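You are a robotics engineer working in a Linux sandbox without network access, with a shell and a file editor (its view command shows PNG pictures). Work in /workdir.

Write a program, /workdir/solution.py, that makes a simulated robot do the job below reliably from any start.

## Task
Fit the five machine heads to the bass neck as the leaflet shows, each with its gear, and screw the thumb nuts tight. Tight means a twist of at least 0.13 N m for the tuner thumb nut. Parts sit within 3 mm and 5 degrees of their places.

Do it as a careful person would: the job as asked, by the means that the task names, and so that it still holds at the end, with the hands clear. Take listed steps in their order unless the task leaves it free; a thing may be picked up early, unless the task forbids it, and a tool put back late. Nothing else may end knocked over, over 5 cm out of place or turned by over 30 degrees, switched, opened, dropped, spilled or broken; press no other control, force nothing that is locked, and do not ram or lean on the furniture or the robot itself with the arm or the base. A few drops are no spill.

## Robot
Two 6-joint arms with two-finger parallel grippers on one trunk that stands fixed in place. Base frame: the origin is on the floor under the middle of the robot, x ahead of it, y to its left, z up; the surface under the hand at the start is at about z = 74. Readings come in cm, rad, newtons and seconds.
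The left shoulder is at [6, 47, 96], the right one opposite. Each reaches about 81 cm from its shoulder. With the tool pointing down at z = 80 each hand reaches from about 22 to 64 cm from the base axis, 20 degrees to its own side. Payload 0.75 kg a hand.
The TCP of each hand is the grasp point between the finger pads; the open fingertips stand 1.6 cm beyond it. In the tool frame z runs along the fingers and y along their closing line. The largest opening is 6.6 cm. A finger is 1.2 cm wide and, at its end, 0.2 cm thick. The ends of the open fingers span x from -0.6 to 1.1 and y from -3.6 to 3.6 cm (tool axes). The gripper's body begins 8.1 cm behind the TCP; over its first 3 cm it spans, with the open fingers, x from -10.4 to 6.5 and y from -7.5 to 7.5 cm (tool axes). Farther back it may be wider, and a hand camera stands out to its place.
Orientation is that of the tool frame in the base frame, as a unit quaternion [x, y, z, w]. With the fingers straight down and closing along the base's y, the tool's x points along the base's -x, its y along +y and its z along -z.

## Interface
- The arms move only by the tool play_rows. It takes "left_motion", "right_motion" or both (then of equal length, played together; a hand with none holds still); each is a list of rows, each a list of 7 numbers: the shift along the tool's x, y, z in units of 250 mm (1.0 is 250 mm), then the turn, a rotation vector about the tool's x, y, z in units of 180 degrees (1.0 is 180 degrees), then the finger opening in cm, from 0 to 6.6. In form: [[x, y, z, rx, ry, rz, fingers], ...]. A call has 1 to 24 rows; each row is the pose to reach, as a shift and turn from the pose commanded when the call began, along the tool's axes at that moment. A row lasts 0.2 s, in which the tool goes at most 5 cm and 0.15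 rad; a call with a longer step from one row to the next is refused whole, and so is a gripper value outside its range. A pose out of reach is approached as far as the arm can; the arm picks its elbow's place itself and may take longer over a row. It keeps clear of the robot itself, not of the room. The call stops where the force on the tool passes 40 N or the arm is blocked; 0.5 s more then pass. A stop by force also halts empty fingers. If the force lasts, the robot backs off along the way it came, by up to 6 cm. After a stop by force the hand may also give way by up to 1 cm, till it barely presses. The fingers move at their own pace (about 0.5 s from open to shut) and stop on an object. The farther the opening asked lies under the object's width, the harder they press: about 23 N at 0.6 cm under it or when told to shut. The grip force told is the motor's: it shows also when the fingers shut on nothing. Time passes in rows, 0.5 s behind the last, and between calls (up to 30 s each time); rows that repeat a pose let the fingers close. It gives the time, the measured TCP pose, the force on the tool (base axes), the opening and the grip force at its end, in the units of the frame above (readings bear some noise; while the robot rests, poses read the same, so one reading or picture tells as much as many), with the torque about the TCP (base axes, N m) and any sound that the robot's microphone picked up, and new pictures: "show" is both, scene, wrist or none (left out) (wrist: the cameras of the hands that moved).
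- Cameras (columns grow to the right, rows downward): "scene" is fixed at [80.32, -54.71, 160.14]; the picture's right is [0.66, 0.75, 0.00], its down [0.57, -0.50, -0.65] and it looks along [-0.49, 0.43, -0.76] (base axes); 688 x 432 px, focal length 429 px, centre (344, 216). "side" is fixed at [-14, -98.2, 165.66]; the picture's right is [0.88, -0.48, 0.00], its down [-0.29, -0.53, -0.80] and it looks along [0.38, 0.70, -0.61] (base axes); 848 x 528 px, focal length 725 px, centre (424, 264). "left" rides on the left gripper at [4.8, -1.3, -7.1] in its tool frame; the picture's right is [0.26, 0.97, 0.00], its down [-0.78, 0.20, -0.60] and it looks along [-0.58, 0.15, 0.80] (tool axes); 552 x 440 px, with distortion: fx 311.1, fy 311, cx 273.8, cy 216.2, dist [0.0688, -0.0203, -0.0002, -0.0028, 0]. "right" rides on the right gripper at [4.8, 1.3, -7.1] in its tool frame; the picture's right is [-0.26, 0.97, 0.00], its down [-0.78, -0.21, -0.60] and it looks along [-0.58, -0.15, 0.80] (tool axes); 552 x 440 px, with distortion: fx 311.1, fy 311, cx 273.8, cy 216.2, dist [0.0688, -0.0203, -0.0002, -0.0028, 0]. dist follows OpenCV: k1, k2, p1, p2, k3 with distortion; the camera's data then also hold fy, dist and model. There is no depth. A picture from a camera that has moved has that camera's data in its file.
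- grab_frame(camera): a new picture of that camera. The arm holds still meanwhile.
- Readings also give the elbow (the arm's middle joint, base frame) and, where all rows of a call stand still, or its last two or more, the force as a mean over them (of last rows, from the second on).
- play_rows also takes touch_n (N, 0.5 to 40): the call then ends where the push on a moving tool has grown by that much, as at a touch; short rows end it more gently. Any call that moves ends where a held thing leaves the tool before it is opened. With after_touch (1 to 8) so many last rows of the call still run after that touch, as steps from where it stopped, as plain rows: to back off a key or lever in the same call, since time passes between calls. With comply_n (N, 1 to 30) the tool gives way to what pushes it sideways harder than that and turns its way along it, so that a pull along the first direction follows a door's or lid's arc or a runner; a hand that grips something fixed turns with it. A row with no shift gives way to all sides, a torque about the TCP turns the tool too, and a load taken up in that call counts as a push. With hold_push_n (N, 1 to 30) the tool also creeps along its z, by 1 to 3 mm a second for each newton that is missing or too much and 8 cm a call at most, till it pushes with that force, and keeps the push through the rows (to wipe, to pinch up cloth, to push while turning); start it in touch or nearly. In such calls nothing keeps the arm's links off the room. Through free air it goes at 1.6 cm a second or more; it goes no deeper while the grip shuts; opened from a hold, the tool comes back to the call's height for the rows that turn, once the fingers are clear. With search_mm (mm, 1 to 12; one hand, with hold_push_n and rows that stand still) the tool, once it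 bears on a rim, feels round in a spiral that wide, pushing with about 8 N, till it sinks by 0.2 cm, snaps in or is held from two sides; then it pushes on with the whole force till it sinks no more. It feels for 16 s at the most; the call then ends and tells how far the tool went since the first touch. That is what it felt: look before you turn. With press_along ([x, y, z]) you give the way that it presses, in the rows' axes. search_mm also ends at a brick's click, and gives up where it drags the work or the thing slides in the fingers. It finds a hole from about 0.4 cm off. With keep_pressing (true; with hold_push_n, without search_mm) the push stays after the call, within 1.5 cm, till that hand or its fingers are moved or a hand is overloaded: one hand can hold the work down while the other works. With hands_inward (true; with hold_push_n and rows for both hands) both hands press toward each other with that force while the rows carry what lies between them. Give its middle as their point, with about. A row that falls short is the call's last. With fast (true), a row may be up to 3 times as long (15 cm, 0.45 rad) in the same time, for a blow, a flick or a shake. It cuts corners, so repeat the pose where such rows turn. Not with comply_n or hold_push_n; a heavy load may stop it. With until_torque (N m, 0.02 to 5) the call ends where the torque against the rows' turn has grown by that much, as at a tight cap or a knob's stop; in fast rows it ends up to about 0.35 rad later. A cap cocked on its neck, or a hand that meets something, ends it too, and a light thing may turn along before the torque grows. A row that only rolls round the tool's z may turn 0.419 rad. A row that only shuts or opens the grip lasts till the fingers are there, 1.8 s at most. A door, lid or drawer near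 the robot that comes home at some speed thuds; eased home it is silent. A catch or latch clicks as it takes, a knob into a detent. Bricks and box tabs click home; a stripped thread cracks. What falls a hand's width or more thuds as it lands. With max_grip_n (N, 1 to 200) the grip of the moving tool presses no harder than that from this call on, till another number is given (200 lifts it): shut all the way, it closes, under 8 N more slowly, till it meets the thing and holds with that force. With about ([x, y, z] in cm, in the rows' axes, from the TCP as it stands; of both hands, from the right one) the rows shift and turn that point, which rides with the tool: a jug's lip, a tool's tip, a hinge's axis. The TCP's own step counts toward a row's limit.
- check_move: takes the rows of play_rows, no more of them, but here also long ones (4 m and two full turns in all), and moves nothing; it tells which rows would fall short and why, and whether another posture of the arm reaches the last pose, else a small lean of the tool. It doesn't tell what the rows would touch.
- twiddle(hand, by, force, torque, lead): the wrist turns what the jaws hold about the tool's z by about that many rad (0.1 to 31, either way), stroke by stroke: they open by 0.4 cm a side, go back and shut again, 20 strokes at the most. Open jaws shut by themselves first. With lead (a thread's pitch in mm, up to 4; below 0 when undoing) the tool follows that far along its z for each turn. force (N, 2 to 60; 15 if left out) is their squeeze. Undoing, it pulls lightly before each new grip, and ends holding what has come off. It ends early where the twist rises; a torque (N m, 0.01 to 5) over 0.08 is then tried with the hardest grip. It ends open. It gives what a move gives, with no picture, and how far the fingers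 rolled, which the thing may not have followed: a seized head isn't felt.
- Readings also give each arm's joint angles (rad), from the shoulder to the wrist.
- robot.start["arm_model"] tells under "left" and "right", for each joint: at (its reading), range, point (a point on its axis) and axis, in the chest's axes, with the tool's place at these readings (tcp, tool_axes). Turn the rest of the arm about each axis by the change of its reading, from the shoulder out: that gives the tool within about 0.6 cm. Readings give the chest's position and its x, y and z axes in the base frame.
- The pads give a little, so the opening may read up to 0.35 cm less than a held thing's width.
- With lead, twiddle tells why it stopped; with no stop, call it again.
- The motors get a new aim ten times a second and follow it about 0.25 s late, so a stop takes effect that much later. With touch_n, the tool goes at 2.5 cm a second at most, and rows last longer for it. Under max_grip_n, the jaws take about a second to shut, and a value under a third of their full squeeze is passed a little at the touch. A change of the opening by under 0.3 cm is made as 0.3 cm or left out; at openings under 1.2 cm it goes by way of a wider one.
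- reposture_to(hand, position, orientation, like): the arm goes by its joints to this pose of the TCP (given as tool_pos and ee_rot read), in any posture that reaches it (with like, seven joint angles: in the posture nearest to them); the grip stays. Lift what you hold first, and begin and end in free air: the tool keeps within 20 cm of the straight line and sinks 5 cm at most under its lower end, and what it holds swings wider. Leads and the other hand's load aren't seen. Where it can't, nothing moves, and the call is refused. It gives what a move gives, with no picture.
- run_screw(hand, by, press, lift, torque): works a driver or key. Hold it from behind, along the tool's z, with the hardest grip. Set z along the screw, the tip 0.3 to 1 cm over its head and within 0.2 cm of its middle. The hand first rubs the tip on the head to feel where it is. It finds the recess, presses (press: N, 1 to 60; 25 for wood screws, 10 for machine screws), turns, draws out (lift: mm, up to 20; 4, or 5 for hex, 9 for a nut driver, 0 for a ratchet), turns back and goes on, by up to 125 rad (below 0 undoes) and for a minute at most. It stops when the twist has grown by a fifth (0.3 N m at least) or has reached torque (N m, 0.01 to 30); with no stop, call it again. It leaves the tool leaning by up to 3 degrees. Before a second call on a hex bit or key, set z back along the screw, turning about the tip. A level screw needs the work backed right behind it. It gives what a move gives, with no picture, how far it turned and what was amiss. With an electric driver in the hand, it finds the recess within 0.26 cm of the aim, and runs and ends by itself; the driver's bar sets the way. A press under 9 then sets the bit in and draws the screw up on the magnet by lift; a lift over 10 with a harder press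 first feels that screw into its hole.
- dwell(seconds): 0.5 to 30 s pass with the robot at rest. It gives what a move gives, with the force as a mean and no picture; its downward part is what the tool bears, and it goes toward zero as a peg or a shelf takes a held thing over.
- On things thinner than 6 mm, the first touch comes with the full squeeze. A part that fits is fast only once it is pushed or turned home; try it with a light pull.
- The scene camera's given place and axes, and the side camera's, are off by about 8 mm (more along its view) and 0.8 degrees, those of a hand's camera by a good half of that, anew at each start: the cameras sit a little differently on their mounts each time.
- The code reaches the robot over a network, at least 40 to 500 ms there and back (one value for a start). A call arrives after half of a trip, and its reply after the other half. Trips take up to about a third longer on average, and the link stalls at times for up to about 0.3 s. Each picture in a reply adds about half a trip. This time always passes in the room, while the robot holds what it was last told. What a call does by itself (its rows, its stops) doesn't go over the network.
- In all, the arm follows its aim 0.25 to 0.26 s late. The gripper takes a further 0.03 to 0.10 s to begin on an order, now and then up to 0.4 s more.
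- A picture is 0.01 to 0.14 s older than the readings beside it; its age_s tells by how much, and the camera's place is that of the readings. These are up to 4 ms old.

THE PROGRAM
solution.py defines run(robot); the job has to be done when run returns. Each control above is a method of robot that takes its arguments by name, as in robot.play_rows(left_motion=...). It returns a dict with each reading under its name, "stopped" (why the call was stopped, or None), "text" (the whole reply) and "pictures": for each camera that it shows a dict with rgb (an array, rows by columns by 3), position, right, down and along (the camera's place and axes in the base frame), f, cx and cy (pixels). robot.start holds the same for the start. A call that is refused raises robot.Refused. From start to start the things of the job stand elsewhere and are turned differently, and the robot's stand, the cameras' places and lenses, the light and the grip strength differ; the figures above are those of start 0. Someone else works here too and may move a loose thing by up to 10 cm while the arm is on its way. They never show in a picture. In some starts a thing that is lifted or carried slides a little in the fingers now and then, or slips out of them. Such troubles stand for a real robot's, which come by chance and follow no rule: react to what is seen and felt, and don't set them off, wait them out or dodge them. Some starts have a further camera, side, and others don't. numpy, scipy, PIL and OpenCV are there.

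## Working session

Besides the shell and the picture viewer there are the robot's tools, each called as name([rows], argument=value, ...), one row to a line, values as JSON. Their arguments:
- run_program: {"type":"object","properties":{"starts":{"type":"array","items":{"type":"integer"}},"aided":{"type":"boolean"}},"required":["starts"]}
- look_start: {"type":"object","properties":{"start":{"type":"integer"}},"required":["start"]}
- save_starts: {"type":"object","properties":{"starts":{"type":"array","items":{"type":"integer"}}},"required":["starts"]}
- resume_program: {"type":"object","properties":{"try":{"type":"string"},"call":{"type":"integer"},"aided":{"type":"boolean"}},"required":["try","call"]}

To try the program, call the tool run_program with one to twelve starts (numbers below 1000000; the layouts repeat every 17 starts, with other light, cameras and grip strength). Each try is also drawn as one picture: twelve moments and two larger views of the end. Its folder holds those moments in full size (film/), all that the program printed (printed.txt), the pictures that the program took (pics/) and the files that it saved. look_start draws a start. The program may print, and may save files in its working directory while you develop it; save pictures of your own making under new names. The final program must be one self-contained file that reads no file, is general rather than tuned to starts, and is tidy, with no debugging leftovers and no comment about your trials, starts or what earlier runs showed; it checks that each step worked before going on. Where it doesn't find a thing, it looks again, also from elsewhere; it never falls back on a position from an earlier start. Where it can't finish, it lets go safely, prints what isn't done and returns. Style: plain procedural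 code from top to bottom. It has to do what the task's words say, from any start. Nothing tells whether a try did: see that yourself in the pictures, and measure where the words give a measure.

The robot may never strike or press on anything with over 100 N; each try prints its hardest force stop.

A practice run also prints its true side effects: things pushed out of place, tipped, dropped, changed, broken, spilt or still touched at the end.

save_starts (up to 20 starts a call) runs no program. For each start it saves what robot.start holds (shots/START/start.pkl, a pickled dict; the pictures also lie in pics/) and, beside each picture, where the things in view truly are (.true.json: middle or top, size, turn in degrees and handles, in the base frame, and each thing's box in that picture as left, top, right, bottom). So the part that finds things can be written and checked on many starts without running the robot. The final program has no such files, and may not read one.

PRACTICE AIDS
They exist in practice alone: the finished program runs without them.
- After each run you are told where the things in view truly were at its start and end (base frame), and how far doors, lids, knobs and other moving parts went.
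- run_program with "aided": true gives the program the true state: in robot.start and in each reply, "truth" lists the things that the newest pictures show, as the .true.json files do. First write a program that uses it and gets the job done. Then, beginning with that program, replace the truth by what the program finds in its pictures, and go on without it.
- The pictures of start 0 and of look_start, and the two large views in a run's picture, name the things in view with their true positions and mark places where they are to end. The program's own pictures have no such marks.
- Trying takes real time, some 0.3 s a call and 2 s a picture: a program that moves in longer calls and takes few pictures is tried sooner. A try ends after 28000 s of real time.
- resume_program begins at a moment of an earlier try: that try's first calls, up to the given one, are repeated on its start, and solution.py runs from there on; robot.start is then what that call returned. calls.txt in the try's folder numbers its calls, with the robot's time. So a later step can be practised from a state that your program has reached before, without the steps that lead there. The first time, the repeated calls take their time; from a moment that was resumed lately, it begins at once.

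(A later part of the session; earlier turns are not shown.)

run_program(starts=[212,213,214,215,216,217,218,219,220,221,222,223])

```text
start 212: the program ran to its end; ended at 2924 s after 1296 calls; force stops 0; side effects: none; picture: runs/056_start212/film.png
truly, at the start (base frame, cm): machine head middle [56.5, 33.3, 75.5], turned -19.0 degrees; tuner gear middle [41.9, -21.0, 76.4], turned -90.0 degrees; machine head middle [57.4, 23.3, 77.9], turned -90.0 degrees; tuner gear middle [41.9, -26.6, 76.4], turned -90.0 degrees; machine head middle [33.4, 3.2, 75.7], turned 56.0 degrees; tuner gear middle [41.9, -32.2, 76.4], turned -90.0 degrees; machine head middle [39.9, 35.9, 75.8], turned 171.0 degrees; tuner gear middle [41.9, -37.8, 76.4], turned -90.0 degrees; machine head middle [38.8, 19.5, 76.3], turned -22.0 degrees; tuner gear middle [41.9, -43.4, 76.4], turned -90.0 degrees; tuner thumb nut middle [45.1, -7.1, 75.8], turned 87.0 degrees; tuner thumb nut middle [38.5, -13.2, 75.8], turned 59.0 degrees; tuner thumb nut middle [58.9, -17.8, 75.8], turned 148.0 degrees; tuner thumb nut middle [33.0, -6.6, 75.8], turned 35.0 degrees; tuner thumb nut middle [42.9, -48.7, 75.8], turned 35.0 degrees; neck work board middle [48.1, -17.5, 76.3], turned -90.0 degrees
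truly, at the end (base frame, cm): machine head middle [47.5, -2.9, 78.4], turned -93.0 degrees; tuner gear middle [54.4, 0.0, 79.7], turned 74.0 degrees; machine head middle [47.4, -8.7, 78.4], turned -93.0 degrees; tuner gear middle [54.3, -5.9, 79.7], turned 67.0 degrees; machine head middle [57.1, 0.9, 78.4], turned 87.0 degrees; tuner gear middle [50.2, -7.9, 79.7], turned 127.0 degrees; machine head middle [47.5, 2.9, 78.4], turned -93.0 degrees; tuner gear middle [50.2, -2.0, 79.7], turned 70.0 degrees; machine head middle [57.1, -5.0, 78.4], turned 87.0 degrees; tuner gear middle [50.2, 3.7, 79.7], turned 66.0 degrees; tuner thumb nut middle [54.3, -0.1, 80.6], turned 40.0 degrees; tuner thumb nut middle [50.2, -7.8, 80.6], turned -39.0 degrees; tuner thumb nut middle [54.3, -5.9, 80.6], turned -147.0 degrees; tuner thumb nut middle [50.2, -2.0, 80.6], turned 48.0 degrees; tuner thumb nut middle [50.2, 3.7, 80.6], turned 94.0 degrees; bass neck middle [51.9, -30.8, 77.9], turned -90.0 degrees
Trying again: the left hand was stopped: stopped in row 4 (left hand): the held thing left the tool; the commanded pose is now the measured one
The thumb nut at hole 1 is tight: 0.38 N m.
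The thumb nut at hole 2 is tight: 0.33 N m.
The thumb nut at hole 3 is tight: 0.35 N m.
The thumb nut at hole 4 is tight: 0.30 N m.
The thumb nut at hole 5 is tight: 0.37 N m.
All five machine heads are on, each with its gear and a tight thumb nut.

start 213: the program ran to its end; ended at 4589 s after 2028 calls; force stops 0; side effects: none; picture: runs/056_start213/film.png
truly, at the start (base frame, cm): machine head middle [62.2, 44.7, 75.2], turned 29.0 degrees; tuner gear middle [41.9, -16.0, 76.4], turned -90.0 degrees; machine head middle [57.4, 28.3, 77.9], turned -90.0 degrees; tuner gear middle [41.9, -21.6, 76.4], turned -90.0 degrees; machine head middle [57.4, 21.1, 77.9], turned -90.0 degrees; tuner gear middle [41.9, -27.2, 76.4], turned -90.0 degrees; machine head middle [44.0, 46.0, 75.2], turned 58.0 degrees; tuner gear middle [41.9, -32.8, 76.4], turned -90.0 degrees; machine head middle [40.8, 21.9, 76.5], turned -149.0 degrees; tuner gear middle [41.9, -38.4, 76.4], turned -90.0 degrees; tuner thumb nut middle [59.9, -5.3, 75.8], turned -117.0 degrees; tuner thumb nut middle [43.1, -10.2, 75.8], turned -81.0 degrees; tuner thumb nut middle [41.3, -2.0, 75.8], turned 148.0 degrees; tuner thumb nut middle [56.3, -27.4, 75.8], turned -75.0 degrees; tuner thumb nut middle [37.8, -45.0, 75.8], turned 66.0 degrees; neck work board middle [48.1, -12.5, 76.3], turned -90.0 degrees
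truly, at the end (base frame, cm): machine head middle [47.3, 2.1, 78.4], turned -93.0 degrees; tuner gear middle [54.2, 5.0, 79.7], turned -32.0 degrees; machine head middle [47.3, -3.7, 78.4], turned -93.0 degrees; tuner gear middle [54.2, -0.9, 79.7], turned 30.0 degrees; machine head middle [56.9, 5.9, 78.4], turned 88.0 degrees; tuner gear middle [50.1, -2.8, 79.7], turned 114.0 degrees; machine head middle [47.3, 7.9, 78.4], turned -93.0 degrees; tuner gear middle [50.1, 3.0, 79.7], turned -57.0 degrees; machine head middle [56.9, 0.1, 78.4], turned 87.0 degrees; tuner gear middle [50.1, 8.9, 79.7], turned 25.0 degrees; tuner thumb nut middle [50.1, 2.9, 80.6], turned -35.0 degrees; tuner thumb nut middle [54.2, -0.8, 80.6], turned -44.0 degrees; tuner thumb nut middle [54.2, 5.0, 80.6], turned 83.0 degrees; tuner thumb nut middle [50.1, -2.8, 80.6], turned 175.0 degrees; tuner thumb nut middle [50.0, 8.8, 80.6], turned 90.0 degrees; bass neck middle [51.8, -25.8, 77.9], turned -90.0 degrees
Trying again: the fingers missed the thumb nut
The thumb nut at hole 1 is tight: 0.24 N m.
Trying again: the fingers missed the thumb nut
Trying again: the right hand was stopped: stopped in row 4 (right hand): the held thing left the tool; the commanded pose is now the measured one
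The thumb nut at hole 2 is tight: 0.26 N m.
Trying again: the fingers missed the thumb nut
The thumb nut at hole 3 is tight: 0.23 N m.
Trying again: the thumb nut can't be pushed anywhere
Trying again: the thumb nut can't be pushed anywhere
Trying again: the thumb nut can't be pushed anywhere
Trying again: the thumb nut can't be pushed anywhere
Trying again: the thumb nut can't be pushed anywhere
Trying again: the thumb nut can't be pushed anywhere
Trying again: no machine head lies where one was seen
Trying again: the thumb nut can't be pushed anywhere
Trying again: the thumb nut can't be pushed anywhere
Trying again: the thumb nut can't be pushed anywhere
Trying again: the thumb nut can't be pushed anywhere
Trying again: the thumb nut can't be pushed anywhere
Trying again: the thumb nut can't be pushed anywhere
The thumb nut at hole 4 is tight: 0.31 N m.
The thumb nut at hole 5 is tight: 0.32 N m.
All five machine heads are on, each with its gear and a tight thumb nut.

start 214: the program ran to its end; ended at 3050 s after 1288 calls; force stops 0; side effects: none; picture: runs/056_start214/film.png
truly, at the start (base frame, cm): machine head middle [57.6, 49.7, 75.2], turned 124.0 degrees; tuner gear middle [41.9, -11.0, 76.4], turned -90.0 degrees; machine head middle [34.9, 31.3, 76.5], turned -54.0 degrees; tuner gear middle [41.9, -16.6, 76.4], turned -90.0 degrees; machine head middle [56.2, 23.7, 77.6], turned 95.0 degrees; tuner gear middle [41.9, -22.2, 76.4], turned -90.0 degrees; machine head middle [45.7, 49.6, 75.2], turned 148.0 degrees; tuner gear middle [41.9, -27.8, 76.4], turned -90.0 degrees; machine head middle [32.5, 10.7, 75.8], turned -126.0 degrees; tuner gear middle [41.9, -33.4, 76.4], turned -90.0 degrees; tuner thumb nut middle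 [29.6, -4.5, 74.5], turned 60.0 degrees; tuner thumb nut middle [29.9, 2.6, 74.8], turned -94.0 degrees; tuner thumb nut middle [31.9, -20.9, 75.8], turned 47.0 degrees; tuner thumb nut middle [59.0, -6.9, 75.8], turned -168.0 degrees; tuner thumb nut middle [32.1, -40.3, 75.8], turned -61.0 degrees; neck work board middle [48.1, -7.5, 76.3], turned -90.0 degrees
truly, at the end (base frame, cm): machine head middle [47.4, 12.8, 78.4], turned -93.0 degrees; tuner gear middle [54.3, 9.9, 79.7], turned -124.0 degrees; machine head middle [47.4, 1.3, 78.4], turned -93.0 degrees; tuner gear middle [54.3, 4.2, 79.7], turned -32.0 degrees; machine head middle [57.0, 10.9, 78.4], turned 87.0 degrees; tuner gear middle [50.2, 2.2, 79.7], turned 49.0 degrees; machine head middle [47.4, 7.1, 78.4], turned -93.0 degrees; tuner gear middle [50.2, 8.0, 79.7], turned 31.0 degrees; machine head middle [57.0, 5.2, 78.4], turned 88.0 degrees; tuner gear middle [50.2, 13.7, 79.7], turned 54.0 degrees; tuner thumb nut middle [50.2, 2.2, 80.6], turned -2.0 degrees; tuner thumb nut middle [54.3, 4.2, 80.6], turned -180.0 degrees; tuner thumb nut middle [50.2, 8.0, 80.6], turned -17.0 degrees; tuner thumb nut middle [54.3, 10.0, 80.6], turned -151.0 degrees; tuner thumb nut middle [50.2, 13.7, 80.6], turned -178.0 degrees; bass neck middle [51.9, -20.8, 77.9], turned -90.0 degrees
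Trying again: no machine head lies where one was seen
The thumb nut at hole 1 is tight: 0.23 N m.
The thumb nut at hole 2 is tight: 0.22 N m.
The thumb nut at hole 3 is tight: 0.28 N m.
The thumb nut at hole 4 is tight: 0.30 N m.
The thumb nut at hole 5 is tight: 0.35 N m.
All five machine heads are on, each with its gear and a tight thumb nut.

start 215: the program ran to its end; ended at 3346 s after 1318 calls; force stops 0; side effects: none; picture: runs/056_start215/film.png
truly, at the start (base frame, cm): machine head middle [58.3, 38.5, 75.0], turned -142.0 degrees; tuner gear middle [41.9, -21.0, 76.4], turned -90.0 degrees; machine head middle [56.2, 20.6, 76.5], turned 131.0 degrees; tuner gear middle [41.9, -26.6, 76.4], turned -90.0 degrees; machine head middle [36.1, 2.7, 76.5], turned 42.0 degrees; tuner gear middle [41.9, -32.2, 76.4], turned -90.0 degrees; machine head middle [48.7, 37.4, 75.8], turned 164.0 degrees; tuner gear middle [41.9, -37.8, 76.4], turned -90.0 degrees; machine head middle [35.4, 15.1, 76.5], turned 176.0 degrees; tuner gear middle [41.9, -43.4, 76.4], turned -90.0 degrees; tuner thumb nut middle [41.1, -11.7, 75.8], turned 43.0 degrees; tuner thumb nut middle [46.5, -29.1, 75.8], turned 78.0 degrees; tuner thumb nut middle [58.3, -18.1, 75.8], turned 56.0 degrees; tuner thumb nut middle [31.9, -24.1, 75.8], turned 167.0 degrees; tuner thumb nut middle [45.7, -42.8, 75.8], turned -156.0 degrees; neck work board middle [48.1, -17.5, 76.3], turned -90.0 degrees
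truly, at the end (base frame, cm): machine head middle [47.5, 2.9, 78.4], turned -93.0 degrees; tuner gear middle [54.4, 0.0, 79.7], turned -40.0 degrees; machine head middle [57.1, -4.8, 78.4], turned 87.0 degrees; tuner gear middle [54.3, -5.8, 79.7], turned 26.0 degrees; machine head middle [57.1, 0.9, 78.4], turned 87.0 degrees; tuner gear middle [50.3, -7.8, 79.7], turned -15.0 degrees; machine head middle [47.5, -2.8, 78.4], turned -93.0 degrees; tuner gear middle [50.2, -1.9, 79.7], turned 103.0 degrees; machine head middle [47.4, -8.6, 78.4], turned -93.0 degrees; tuner gear middle [50.2, 3.9, 79.7], turned -156.0 degrees; tuner thumb nut middle [54.3, 0.1, 80.6], turned 46.0 degrees; tuner thumb nut middle [50.2, -7.8, 80.6], turned -69.0 degrees; tuner thumb nut middle [54.3, -5.7, 80.6], turned 98.0 degrees; tuner thumb nut middle [50.2, -1.9, 80.6], turned 76.0 degrees; tuner thumb nut middle [50.2, 3.8, 80.6], turned -98.0 degrees; bass neck middle [51.9, -30.7, 77.9], turned -90.0 degrees
The thumb nut at hole 1 is tight: 0.37 N m.
The thumb nut at hole 2 is tight: 0.30 N m.
The thumb nut at hole 3 is tight: 0.27 N m.
The thumb nut at hole 4 is tight: 0.27 N m.
The thumb nut at hole 5 is tight: 0.39 N m.
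All five machine heads are on, each with its gear and a tight thumb nut.

start 216: the program ran to its end; ended at 4197 s after 1910 calls; force stops 0; side effects: none; picture: runs/056_start216/film.png
truly, at the start (base frame, cm): machine head middle [69.2, 42.3, 75.2], turned 17.0 degrees; tuner gear middle [51.9, -21.0, 76.4], turned -90.0 degrees; machine head middle [48.4, 9.6, 76.5], turned 156.0 degrees; tuner gear middle [51.9, -26.6, 76.4], turned -90.0 degrees; machine head middle [39.7, 15.3, 75.8], turned 133.0 degrees; tuner gear middle [51.9, -32.2, 76.4], turned -90.0 degrees; machine head middle [52.9, 37.4, 75.2], turned 47.0 degrees; tuner gear middle [51.9, -37.8, 76.4], turned -90.0 degrees; machine head middle [43.5, 25.4, 75.7], turned 58.0 degrees; tuner gear middle [51.9, -43.4, 76.4], turned -90.0 degrees; tuner thumb nut middle [41.8, -30.8, 75.8], turned -133.0 degrees; tuner thumb nut middle [68.3, -12.0, 75.8], turned 106.0 degrees; tuner thumb nut middle [55.8, -23.3, 75.8], turned -131.0 degrees; tuner thumb nut middle [42.6, -35.2, 75.8], turned -13.0 degrees; tuner thumb nut middle [44.7, -48.7, 75.8], turned -107.0 degrees; neck work board middle [58.1, -17.5, 76.3], turned -90.0 degrees
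truly, at the end (base frame, cm): machine head middle [57.5, -2.9, 78.4], turned -93.0 degrees; tuner gear middle [64.4, 0.0, 79.7], turned -115.0 degrees; machine head middle [67.1, 1.1, 78.4], turned 90.0 degrees; tuner gear middle [64.3, -5.8, 79.7], turned -115.0 degrees; machine head middle [67.1, -4.9, 78.4], turned 87.0 degrees; tuner gear middle [60.2, -7.8, 79.7], turned 95.0 degrees; machine head middle [57.5, 2.9, 78.4], turned -93.0 degrees; tuner gear middle [60.2, -2.0, 79.7], turned 48.0 degrees; machine head middle [57.4, -8.7, 78.4], turned -93.0 degrees; tuner gear middle [60.3, 3.7, 79.7], turned 66.0 degrees; tuner thumb nut middle [60.2, -7.8, 80.6], turned 161.0 degrees; tuner thumb nut middle [64.4, 0.0, 80.6], turned 157.0 degrees; tuner thumb nut middle [64.3, -5.8, 80.6], turned -108.0 degrees; tuner thumb nut middle [60.2, -2.0, 80.6], turned 112.0 degrees; tuner thumb nut middle [60.2, 3.8, 80.6], turned -151.0 degrees; bass neck middle [61.9, -30.8, 77.9], turned -90.0 degrees
Trying again: the machine head has slipped in the fingers
Trying again: the fingers missed the machine head
Trying again: the fingers missed the machine head
The thumb nut at hole 1 is tight: 0.24 N m.
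The thumb nut at hole 2 is tight: 0.29 N m.
The thumb nut at hole 3 is tight: 0.27 N m.
The thumb nut at hole 4 is tight: 0.24 N m.
The thumb nut at hole 5 is tight: 0.35 N m.
All five machine heads are on, each with its gear and a tight thumb nut.

start 217: the program ran to its end; ended at 3056 s after 1312 calls; force stops 0; side effects: none; picture: runs/056_start217/film.png
truly, at the start (base frame, cm): machine head middle [58.4, 49.4, 75.5], turned -7.0 degrees; tuner gear middle [36.9, -6.0, 76.4], turned -90.0 degrees; machine head middle [44.8, 42.6, 76.3], turned 160.0 degrees; tuner gear middle [36.9, -11.6, 76.4], turned -90.0 degrees; machine head middle [52.2, 28.9, 77.6], turned 94.0 degrees; tuner gear middle [36.9, -17.2, 76.4], turned -90.0 degrees; machine head middle [43.8, 54.3, 75.2], turned 22.0 degrees; tuner gear middle [36.9, -22.8, 76.4], turned -90.0 degrees; machine head middle [34.4, 27.8, 76.5], turned 58.0 degrees; tuner gear middle [36.9, -28.4, 76.4], turned -90.0 degrees; tuner thumb nut middle [56.0, -7.9, 75.8], turned 78.0 degrees; tuner thumb nut middle [31.6, 2.8, 75.8], turned -145.0 degrees; tuner thumb nut middle [27.3, -19.5, 75.8], turned -148.0 degrees; tuner thumb nut middle [53.8, -0.9, 75.8], turned 148.0 degrees; tuner thumb nut middle [27.9, -28.9, 75.8], turned -15.0 degrees; bass neck middle [46.8, -15.9, 77.9], turned -90.0 degrees
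truly, at the end (base frame, cm): machine head middle [42.4, 12.0, 78.4], turned -93.0 degrees; tuner gear middle [49.3, 14.8, 79.7], turned -115.0 degrees; machine head middle [42.4, 6.1, 78.4], turned -93.0 degrees; tuner gear middle [49.3, 9.0, 79.7], turned -118.0 degrees; machine head middle [52.1, 15.7, 78.4], turned 87.0 degrees; tuner gear middle [45.2, 7.1, 79.7], turned 74.0 degrees; machine head middle [42.5, 17.8, 78.4], turned -93.0 degrees; tuner gear middle [45.2, 12.9, 79.7], turned 54.0 degrees; machine head middle [52.1, 9.9, 78.4], turned 87.0 degrees; tuner gear middle [45.2, 18.6, 79.7], turned -36.0 degrees; tuner thumb nut middle [45.2, 7.0, 80.6], turned 132.0 degrees; tuner thumb nut middle [49.3, 9.0, 80.6], turned 91.0 degrees; tuner thumb nut middle [45.2, 12.9, 80.6], turned -68.0 degrees; tuner thumb nut middle [49.3, 14.8, 80.6], turned -36.0 degrees; tuner thumb nut middle [45.2, 18.7, 80.6], turned -90.0 degrees; bass neck middle [46.9, -16.0, 77.9], turned -90.0 degrees
Trying again: no machine head lies where one was seen
The thumb nut at hole 1 is tight: 0.42 N m.
The thumb nut at hole 2 is tight: 0.28 N m.
The thumb nut at hole 3 is tight: 0.27 N m.
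Trying again: the left hand was stopped: stopped in row 5 (left hand): the held thing left the tool; the commanded pose is now the measured one
The thumb nut at hole 4 is tight: 0.35 N m.
The thumb nut at hole 5 is tight: 0.36 N m.
All five machine heads are on, each with its gear and a tight thumb nut.

start 218: the program ran to its end; ended at 3251 s after 1304 calls; force stops 1, the hardest at 40 N; side effects: none; picture: runs/056_start218/film.png
truly, at the start (base frame, cm): machine head middle [31.0, 34.3, 75.8], turned -95.0 degrees; tuner gear middle [41.9, -16.0, 76.4], turned -90.0 degrees; machine head middle [61.6, 26.3, 77.6], turned -114.0 degrees; tuner gear middle [41.9, -21.6, 76.4], turned -90.0 degrees; machine head middle [37.1, 13.2, 76.5], turned -155.0 degrees; tuner gear middle [41.9, -27.2, 76.4], turned -90.0 degrees; machine head middle [43.9, 40.0, 77.2], turned -84.0 degrees; tuner gear middle [41.9, -32.8, 76.4], turned -90.0 degrees; machine head middle [46.9, 25.6, 77.6], turned 177.0 degrees; tuner gear middle [41.9, -38.4, 76.4], turned -90.0 degrees; tuner thumb nut middle [59.1, -7.3, 75.8], turned -16.0 degrees; tuner thumb nut middle [29.7, -14.2, 74.5], turned 38.0 degrees; tuner thumb nut middle [45.7, -16.1, 75.8], turned -14.0 degrees; tuner thumb nut middle [34.4, -11.9, 75.8], turned -94.0 degrees; tuner thumb nut middle [31.6, -39.9, 75.8], turned -153.0 degrees; neck work board middle [48.1, -12.5, 76.3], turned -90.0 degrees
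truly, at the end (base frame, cm): machine head middle [47.5, 1.9, 78.4], turned -93.0 degrees; tuner gear middle [54.3, 4.8, 79.7], turned 30.0 degrees; machine head middle [47.4, -3.9, 78.4], turned -93.0 degrees; tuner gear middle [54.3, -1.0, 79.7], turned 5.0 degrees; machine head middle [57.1, 5.8, 78.4], turned 88.0 degrees; tuner gear middle [50.2, -3.0, 79.7], turned 102.0 degrees; machine head middle [47.5, 7.7, 78.4], turned -94.0 degrees; tuner gear middle [50.3, 2.8, 79.7], turned -93.0 degrees; machine head middle [57.1, -0.1, 78.4], turned 87.0 degrees; tuner gear middle [50.2, 8.5, 79.7], turned 163.0 degrees; tuner thumb nut middle [50.2, -3.0, 80.6], turned -85.0 degrees; tuner thumb nut middle [50.2, 2.8, 80.6], turned 53.0 degrees; tuner thumb nut middle [54.3, 4.8, 80.6], turned -92.0 degrees; tuner thumb nut middle [54.3, -1.0, 80.6], turned -174.0 degrees; tuner thumb nut middle [50.2, 8.6, 80.6], turned -136.0 degrees; bass neck middle [51.9, -26.0, 77.9], turned -90.0 degrees
Trying again: no machine head lies where one was seen
Trying again: the left hand was stopped: stopped in row 18 (left hand): the force on the tool passed its limit at 40 N (the readings are from after the stop); the commanded pose is now the measured one
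Trying again: no machine head lies where one was seen
Trying again: the right hand was stopped: stopped in row 4 (right hand): the held thing left the tool; the commanded pose is now the measured one
Trying again: the right hand was stopped: stopped in row 2 (right hand): the held thing left the tool; the commanded pose is now the measured one
The thumb nut at hole 1 is tight: 0.22 N m.
The thumb nut at hole 2 is tight: 0.21 N m.
The thumb nut at hole 3 is tight: 0.22 N m.
The thumb nut at hole 4 is tight: 0.22 N m.
The thumb nut at hole 5 is tight: 0.20 N m.
All five machine heads are on, each with its gear and a tight thumb nut.

start 219: the program ran to its end; ended at 2944 s after 1229 calls; force stops 0; side effects: none; picture: runs/056_start219/film.png
truly, at the start (base frame, cm): machine head middle [55.8, 39.9, 75.2], turned 127.0 degrees; tuner gear middle [41.9, -21.0, 76.4], turned -90.0 degrees; machine head middle [50.3, 25.5, 76.5], turned 13.0 degrees; tuner gear middle [41.9, -26.6, 76.4], turned -90.0 degrees; machine head middle [52.3, 13.0, 76.5], turned -124.0 degrees; tuner gear middle [41.9, -32.2, 76.4], turned -90.0 degrees; machine head middle [44.9, 40.4, 75.2], turned 39.0 degrees; tuner gear middle [41.9, -37.8, 76.4], turned -90.0 degrees; machine head middle [35.5, 14.8, 76.5], turned -112.0 degrees; tuner gear middle [41.9, -43.4, 76.4], turned -90.0 degrees; tuner thumb nut middle [38.1, -12.7, 75.8], turned -115.0 degrees; tuner thumb nut middle [43.2, -10.9, 75.8], turned -131.0 degrees; tuner thumb nut middle [30.3, -37.0, 74.9], turned -136.0 degrees; tuner thumb nut middle [36.5, -40.0, 75.8], turned 8.0 degrees; tuner thumb nut middle [47.4, -48.5, 75.8], turned -2.0 degrees; neck work board middle [48.1, -17.5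, 76.3], turned -90.0 degrees
truly, at the end (base frame, cm): machine head middle [47.5, -2.9, 78.4], turned -93.0 degrees; tuner gear middle [54.3, 0.0, 79.7], turned -45.0 degrees; machine head middle [57.1, -4.9, 78.4], turned 87.0 degrees; tuner gear middle [54.3, -5.7, 79.7], turned 37.0 degrees; machine head middle [47.4, -8.7, 78.4], turned -93.0 degrees; tuner gear middle [50.2, -7.8, 79.7], turned -22.0 degrees; machine head middle [47.5, 2.9, 78.4], turned -94.0 degrees; tuner gear middle [50.2, -2.0, 79.7], turned 167.0 degrees; machine head middle [57.1, 0.9, 78.4], turned 87.0 degrees; tuner gear middle [50.2, 3.8, 79.7], turned -95.0 degrees; tuner thumb nut middle [54.3, -5.8, 80.6], turned -84.0 degrees; tuner thumb nut middle [54.3, 0.0, 80.6], turned -127.0 degrees; tuner thumb nut middle [50.2, -2.0, 80.6], turned 136.0 degrees; tuner thumb nut middle [50.2, -7.8, 80.6], turned -57.0 degrees; tuner thumb nut middle [50.2, 3.8, 80.6], turned -2.0 degrees; bass neck middle [51.9, -30.8, 77.9], turned -90.0 degrees
Trying again: the fingers missed the machine head
The thumb nut at hole 1 is tight: 0.33 N m.
The thumb nut at hole 2 is tight: 0.36 N m.
The thumb nut at hole 3 is tight: 0.33 N m.
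The thumb nut at hole 4 is tight: 0.28 N m.
The thumb nut at hole 5 is tight: 0.25 N m.
All five machine heads are on, each with its gear and a tight thumb nut.

start 220: the program ran to its end; ended at 3352 s after 1415 calls; force stops 0; side effects: none; picture: runs/056_start220/film.png
truly, at the start (base frame, cm): machine head middle [51.1, 47.6, 75.8], turned 66.0 degrees; tuner gear middle [36.9, -11.0, 76.4], turned -90.0 degrees; machine head middle [49.3, 33.4, 77.6], turned 91.0 degrees; tuner gear middle [36.9, -16.6, 76.4], turned -90.0 degrees; machine head middle [58.6, 20.2, 75.8], turned 30.0 degrees; tuner gear middle [36.9, -22.2, 76.4], turned -90.0 degrees; machine head middle [30.8, 46.1, 75.8], turned 56.0 degrees; tuner gear middle [36.9, -27.8, 76.4], turned -90.0 degrees; machine head middle [24.4, 29.3, 75.8], turned 138.0 degrees; tuner gear middle [36.9, -33.4, 76.4], turned -90.0 degrees; tuner thumb nut middle [40.7, -5.1, 75.8], turned 100.0 degrees; tuner thumb nut middle [34.8, 0.0, 75.8], turned 30.0 degrees; tuner thumb nut middle [26.4, -13.2, 75.8], turned -74.0 degrees; tuner thumb nut middle [28.2, -18.0, 75.8], turned -58.0 degrees; tuner thumb nut middle [32.9, -31.4, 75.8], turned 73.0 degrees; bass neck middle [46.8, -20.9, 77.9], turned -90.0 degrees
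truly, at the end (base frame, cm): machine head middle [42.3, 6.9, 78.4], turned -93.0 degrees; tuner gear middle [49.1, 9.8, 79.7], turned -124.0 degrees; machine head middle [51.9, 10.7, 78.4], turned 87.0 degrees; tuner gear middle [49.2, 4.0, 79.7], turned -178.0 degrees; machine head middle [51.9, 4.9, 78.4], turned 87.0 degrees; tuner gear middle [45.0, 2.0, 79.7], turned -4.0 degrees; machine head middle [42.3, 12.7, 78.4], turned -93.0 degrees; tuner gear middle [45.1, 7.8, 79.7], turned 145.0 degrees; machine head middle [42.3, 1.1, 78.4], turned -93.0 degrees; tuner gear middle [45.1, 13.6, 79.7], turned 46.0 degrees; tuner thumb nut middle [49.1, 9.8, 80.6], turned 87.0 degrees; tuner thumb nut middle [49.1, 4.0, 80.6], turned -71.0 degrees; tuner thumb nut middle [45.0, 2.0, 80.6], turned -78.0 degrees; tuner thumb nut middle [45.0, 7.8, 80.6], turned -6.0 degrees; tuner thumb nut middle [45.0, 13.6, 80.6], turned -180.0 degrees; bass neck middle [46.8, -21.0, 77.9], turned -90.0 degrees
Trying again: the machine head sits too crooked in the fingers
Trying again: the machine head doesn't sit right
The thumb nut at hole 1 is tight: 0.30 N m.
The thumb nut at hole 2 is tight: 0.30 N m.
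The thumb nut at hole 3 is tight: 0.33 N m.
The thumb nut at hole 4 is tight: 0.37 N m.
The thumb nut at hole 5 is tight: 0.30 N m.
All five machine heads are on, each with its gear and a tight thumb nut.

start 221: the program ran to its end; ended at 2887 s after 1228 calls; force stops 0; side effects: none; picture: runs/056_start221/film.png
truly, at the start (base frame, cm): machine head middle [43.3, 39.9, 75.2], turned 135.0 degrees; tuner gear middle [36.9, -21.0, 76.4], turned -90.0 degrees; machine head middle [50.1, 26.8, 76.5], turned 110.0 degrees; tuner gear middle [36.9, -26.6, 76.4], turned -90.0 degrees; machine head middle [34.9, 2.4, 76.5], turned -120.0 degrees; tuner gear middle [36.9, -32.2, 76.4], turned -90.0 degrees; machine head middle [34.3, 33.2, 75.6], turned -36.0 degrees; tuner gear middle [36.9, -37.8, 76.4], turned -90.0 degrees; machine head middle [37.0, 16.7, 76.5], turned 176.0 degrees; tuner gear middle [36.9, -43.4, 76.4], turned -90.0 degrees; tuner thumb nut middle [36.4, -9.4, 75.8], turned -165.0 degrees; tuner thumb nut middle [53.8, -21.8, 75.8], turned 47.0 degrees; tuner thumb nut middle [29.3, -8.7, 75.8], turned 109.0 degrees; tuner thumb nut middle [43.0, -35.1, 75.8], turned -118.0 degrees; tuner thumb nut middle [43.1, -48.1, 75.8], turned -50.0 degrees; bass neck middle [46.8, -30.9, 77.9], turned -90.0 degrees
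truly, at the end (base frame, cm): machine head middle [42.3, 2.9, 78.4], turned -93.0 degrees; tuner gear middle [49.2, 0.0, 79.7], turned -128.0 degrees; machine head middle [42.3, -8.8, 78.4], turned -93.0 degrees; tuner gear middle [49.2, -5.8, 79.7], turned 83.0 degrees; machine head middle [51.9, 0.9, 78.4], turned 88.0 degrees; tuner gear middle [45.0, -7.9, 79.7], turned -43.0 degrees; machine head middle [42.3, -2.9, 78.4], turned -93.0 degrees; tuner gear middle [45.0, -2.0, 79.7], turned -164.0 degrees; machine head middle [51.9, -4.9, 78.4], turned 87.0 degrees; tuner gear middle [45.0, 3.8, 79.7], turned 128.0 degrees; tuner thumb nut middle [49.1, 0.0, 80.6], turned 165.0 degrees; tuner thumb nut middle [45.0, -7.9, 80.6], turned 39.0 degrees; tuner thumb nut middle [49.1, -5.8, 80.6], turned -62.0 degrees; tuner thumb nut middle [45.0, -2.0, 80.6], turned -104.0 degrees; tuner thumb nut middle [45.0, 3.8, 80.6], turned 8.0 degrees; bass neck middle [46.8, -30.8, 77.9], turned -90.0 degrees
Trying again: no machine head lies where one was seen
Trying again: no machine head lies where one was seen
The thumb nut at hole 1 is tight: 0.24 N m.
The thumb nut at hole 2 is tight: 0.28 N m.
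The thumb nut at hole 3 is tight: 0.24 N m.
The thumb nut at hole 4 is tight: 0.30 N m.
The thumb nut at hole 5 is tight: 0.35 N m.
All five machine heads are on, each with its gear and a tight thumb nut.

start 222: the program ran to its end; ended at 2871 s after 1266 calls; force stops 0; side effects: none; picture: runs/056_start222/film.png
truly, at the start (base frame, cm): machine head middle [49.2, 39.5, 75.8], turned 169.0 degrees; tuner gear middle [36.9, -16.0, 76.4], turned -90.0 degrees; machine head middle [43.4, 29.1, 76.3], turned 175.0 degrees; tuner gear middle [36.9, -21.6, 76.4], turned -90.0 degrees; machine head middle [34.1, 13.3, 76.5], turned 101.0 degrees; tuner gear middle [36.9, -27.2, 76.4], turned -90.0 degrees; machine head middle [40.0, 38.9, 77.6], turned -88.0 degrees; tuner gear middle [36.9, -32.8, 76.4], turned -90.0 degrees; machine head middle [28.9, 24.8, 76.5], turned -52.0 degrees; tuner gear middle [36.9, -38.4, 76.4], turned -90.0 degrees; tuner thumb nut middle [57.4, -7.6, 75.8], turned 101.0 degrees; tuner thumb nut middle [28.0, -19.4, 75.8], turned -179.0 degrees; tuner thumb nut middle [37.7, -11.6, 75.8], turned 51.0 degrees; tuner thumb nut middle [54.0, -12.9, 75.8], turned -73.0 degrees; tuner thumb nut middle [31.5, -45.9, 75.8], turned 30.0 degrees; neck work board middle [43.1, -12.5, 76.3], turned -90.0 degrees
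truly, at the end (base frame, cm): machine head middle [42.4, -3.9, 78.4], turned -93.0 degrees; tuner gear middle [49.3, 4.8, 79.7], turned -24.0 degrees; machine head middle [42.5, 7.8, 78.4], turned -94.0 degrees; tuner gear middle [49.3, -1.0, 79.7], turned -32.0 degrees; machine head middle [52.1, 5.7, 78.4], turned 87.0 degrees; tuner gear middle [45.2, -3.0, 79.7], turned 8.0 degrees; machine head middle [42.5, 1.9, 78.4], turned -93.0 degrees; tuner gear middle [45.2, 2.8, 79.7], turned 20.0 degrees; machine head middle [52.1, -0.1, 78.4], turned 87.0 degrees; tuner gear middle [45.2, 8.6, 79.7], turned 11.0 degrees; tuner thumb nut middle [49.3, 4.8, 80.6], turned -140.0 degrees; tuner thumb nut middle [45.2, 2.8, 80.6], turned -95.0 degrees; tuner thumb nut middle [49.3, -1.0, 80.6], turned 71.0 degrees; tuner thumb nut middle [45.2, -3.0, 80.6], turned 0.0 degrees; tuner thumb nut middle [45.2, 8.6, 80.6], turned -33.0 degrees; bass neck middle [46.9, -26.0, 77.9], turned -90.0 degrees
Trying again: the left hand was stopped: stopped in row 6 (left hand): the held thing left the tool; the commanded pose is now the measured one
Trying again: no machine head lies where one was seen
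Trying again: no machine head lies where one was seen
The thumb nut at hole 1 is tight: 0.30 N m.
The thumb nut at hole 2 is tight: 0.25 N m.
The thumb nut at hole 3 is tight: 0.26 N m.
The thumb nut at hole 4 is tight: 0.25 N m.
The thumb nut at hole 5 is tight: 0.22 N m.
All five machine heads are on, each with its gear and a tight thumb nut.

start 223: the program ran to its end; ended at 2929 s after 1207 calls; force stops 0; side effects: none; picture: runs/056_start223/film.png
truly, at the start (base frame, cm): machine head middle [54.8, 42.5, 75.2], turned 97.0 degrees; tuner gear middle [41.9, -21.0, 76.4], turned -90.0 degrees; machine head middle [38.0, 14.0, 76.5], turned -95.0 degrees; tuner gear middle [41.9, -26.6, 76.4], turned -90.0 degrees; machine head middle [54.2, 17.0, 76.5], turned -10.0 degrees; tuner gear middle [41.9, -32.2, 76.4], turned -90.0 degrees; machine head middle [37.6, 37.5, 75.8], turned 79.0 degrees; tuner gear middle [41.9, -37.8, 76.4], turned -90.0 degrees; machine head middle [35.8, 6.5, 76.5], turned 160.0 degrees; tuner gear middle [41.9, -43.4, 76.4], turned -90.0 degrees; tuner thumb nut middle [47.5, -17.1, 75.8], turned -91.0 degrees; tuner thumb nut middle [29.7, -26.8, 74.5], turned 162.0 degrees; tuner thumb nut middle [60.1, -23.3, 75.8], turned 166.0 degrees; tuner thumb nut middle [42.5, -13.6, 75.8], turned -162.0 degrees; tuner thumb nut middle [47.7, -46.8, 75.8], turned 28.0 degrees; bass neck middle [51.8, -30.9, 77.9], turned -90.0 degrees
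truly, at the end (base frame, cm): machine head middle [47.5, 2.9, 78.4], turned -94.0 degrees; tuner gear middle [54.4, 0.0, 79.7], turned 131.0 degrees; machine head middle [57.1, -4.9, 78.4], turned 87.0 degrees; tuner gear middle [54.3, -5.9, 79.7], turned 136.0 degrees; machine head middle [47.4, -8.7, 78.4], turned -93.0 degrees; tuner gear middle [50.2, -7.8, 79.7], turned -9.0 degrees; machine head middle [47.5, -2.9, 78.4], turned -93.0 degrees; tuner gear middle [50.2, -2.0, 79.7], turned 129.0 degrees; machine head middle [57.1, 0.9, 78.4], turned 87.0 degrees; tuner gear middle [50.3, 3.8, 79.7], turned 42.0 degrees; tuner thumb nut middle [54.3, -5.8, 80.6], turned -69.0 degrees; tuner thumb nut middle [50.2, -2.0, 80.6], turned 6.0 degrees; tuner thumb nut middle [50.2, -7.8, 80.6], turned 137.0 degrees; tuner thumb nut middle [54.3, 0.0, 80.6], turned 143.0 degrees; tuner thumb nut middle [50.2, 3.8, 80.6], turned 86.0 degrees; bass neck middle [51.9, -30.8, 77.9], turned -90.0 degrees
The thumb nut at hole 1 is tight: 0.23 N m.
The thumb nut at hole 2 is tight: 0.18 N m.
The thumb nut at hole 3 is tight: 0.22 N m.
The thumb nut at hole 4 is tight: 0.21 N m.
The thumb nut at hole 5 is tight: 0.21 N m.
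All five machine heads are on, each with its gear and a tight thumb nut.
```

View /workdir/runs/056_start213/film.png

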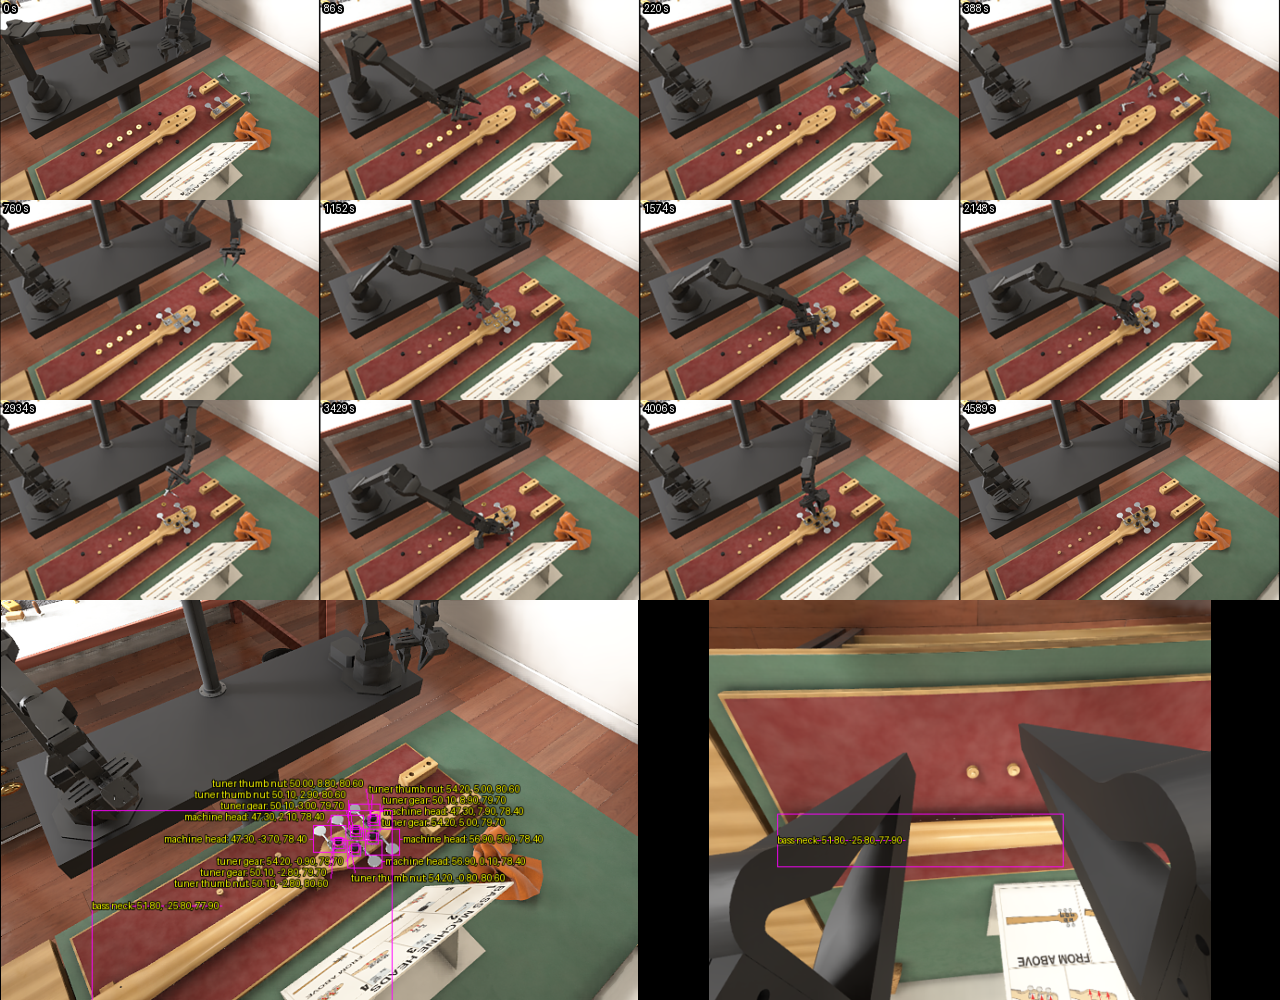

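View /workdir/runs/056_start218/film.png

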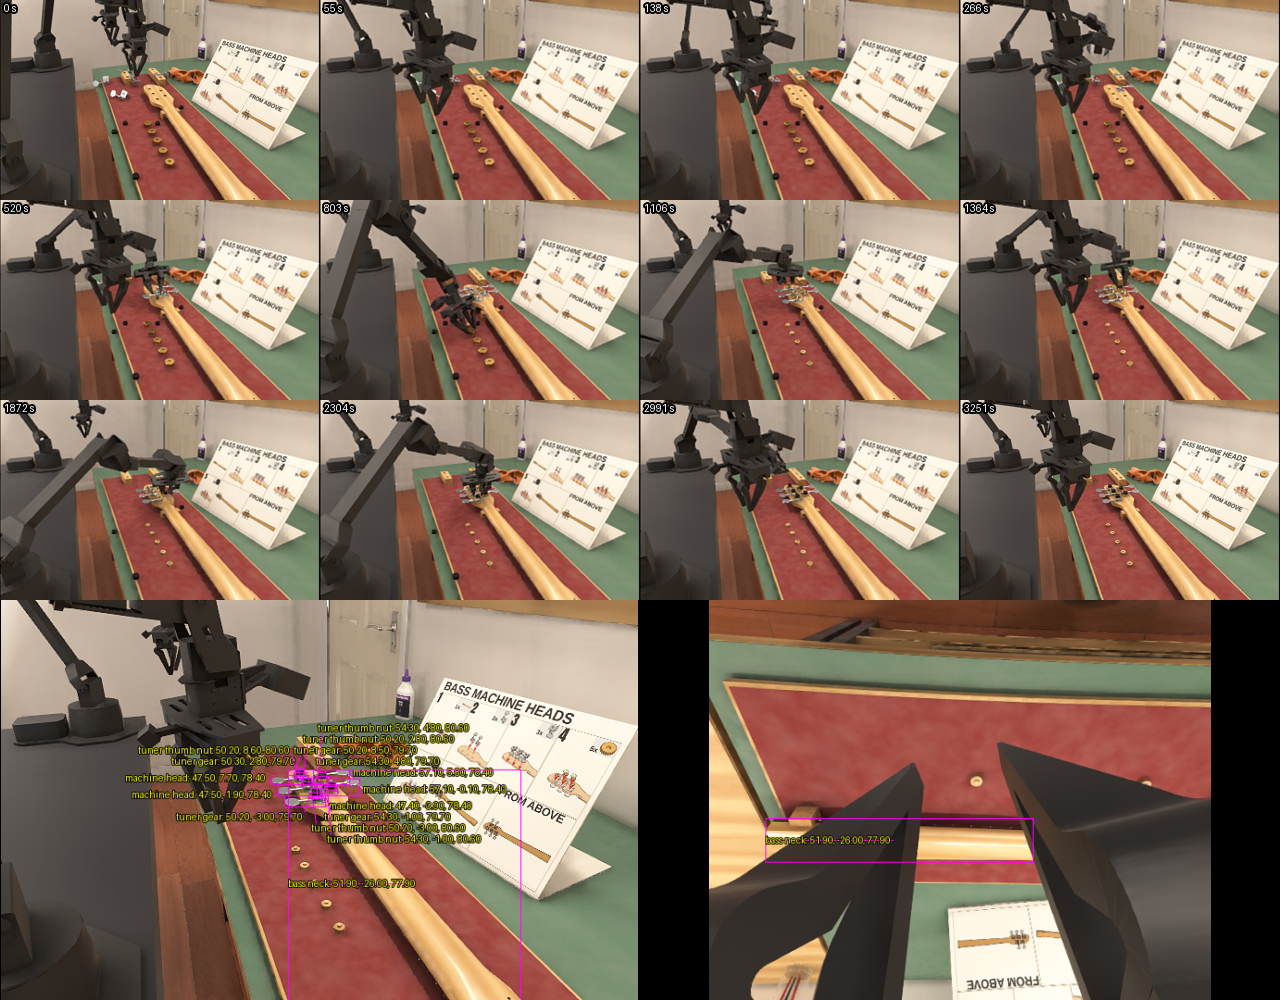

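```bash
cd /workdir && cmp solution.py old/final12.py && ls runs/056_start218 runs/056_start218/film; for r in runs/056_start*; do echo $r $(grep -c "left the tool" $r/printed.txt) $(grep -c "slipped\|crooked" $r/printed.txt) $(grep -c "force on the tool" $r/printed.txt); done
```

```text
runs/056_start218:
calls.txt
film
film.png
pics
printed.txt
solution.py

runs/056_start218/film:
00_0s.png
01_55s.png
02_138s.png
03_266s.png
04_520s.png
05_803s.png
06_1106s.png
07_1364s.png
08_1872s.png
09_2304s.png
10_2991s.png
11_3251s.png
runs/056_start212 1 0 0
runs/056_start213 1 0 0
runs/056_start214 0 0 0
runs/056_start215 0 0 0
runs/056_start216 0 1 0
runs/056_start217 1 0 0
runs/056_start218 2 0 1
runs/056_start219 0 0 0
runs/056_start220 0 1 0
runs/056_start221 0 0 0
runs/056_start222 1 0 0
runs/056_start223 0 0 0
```

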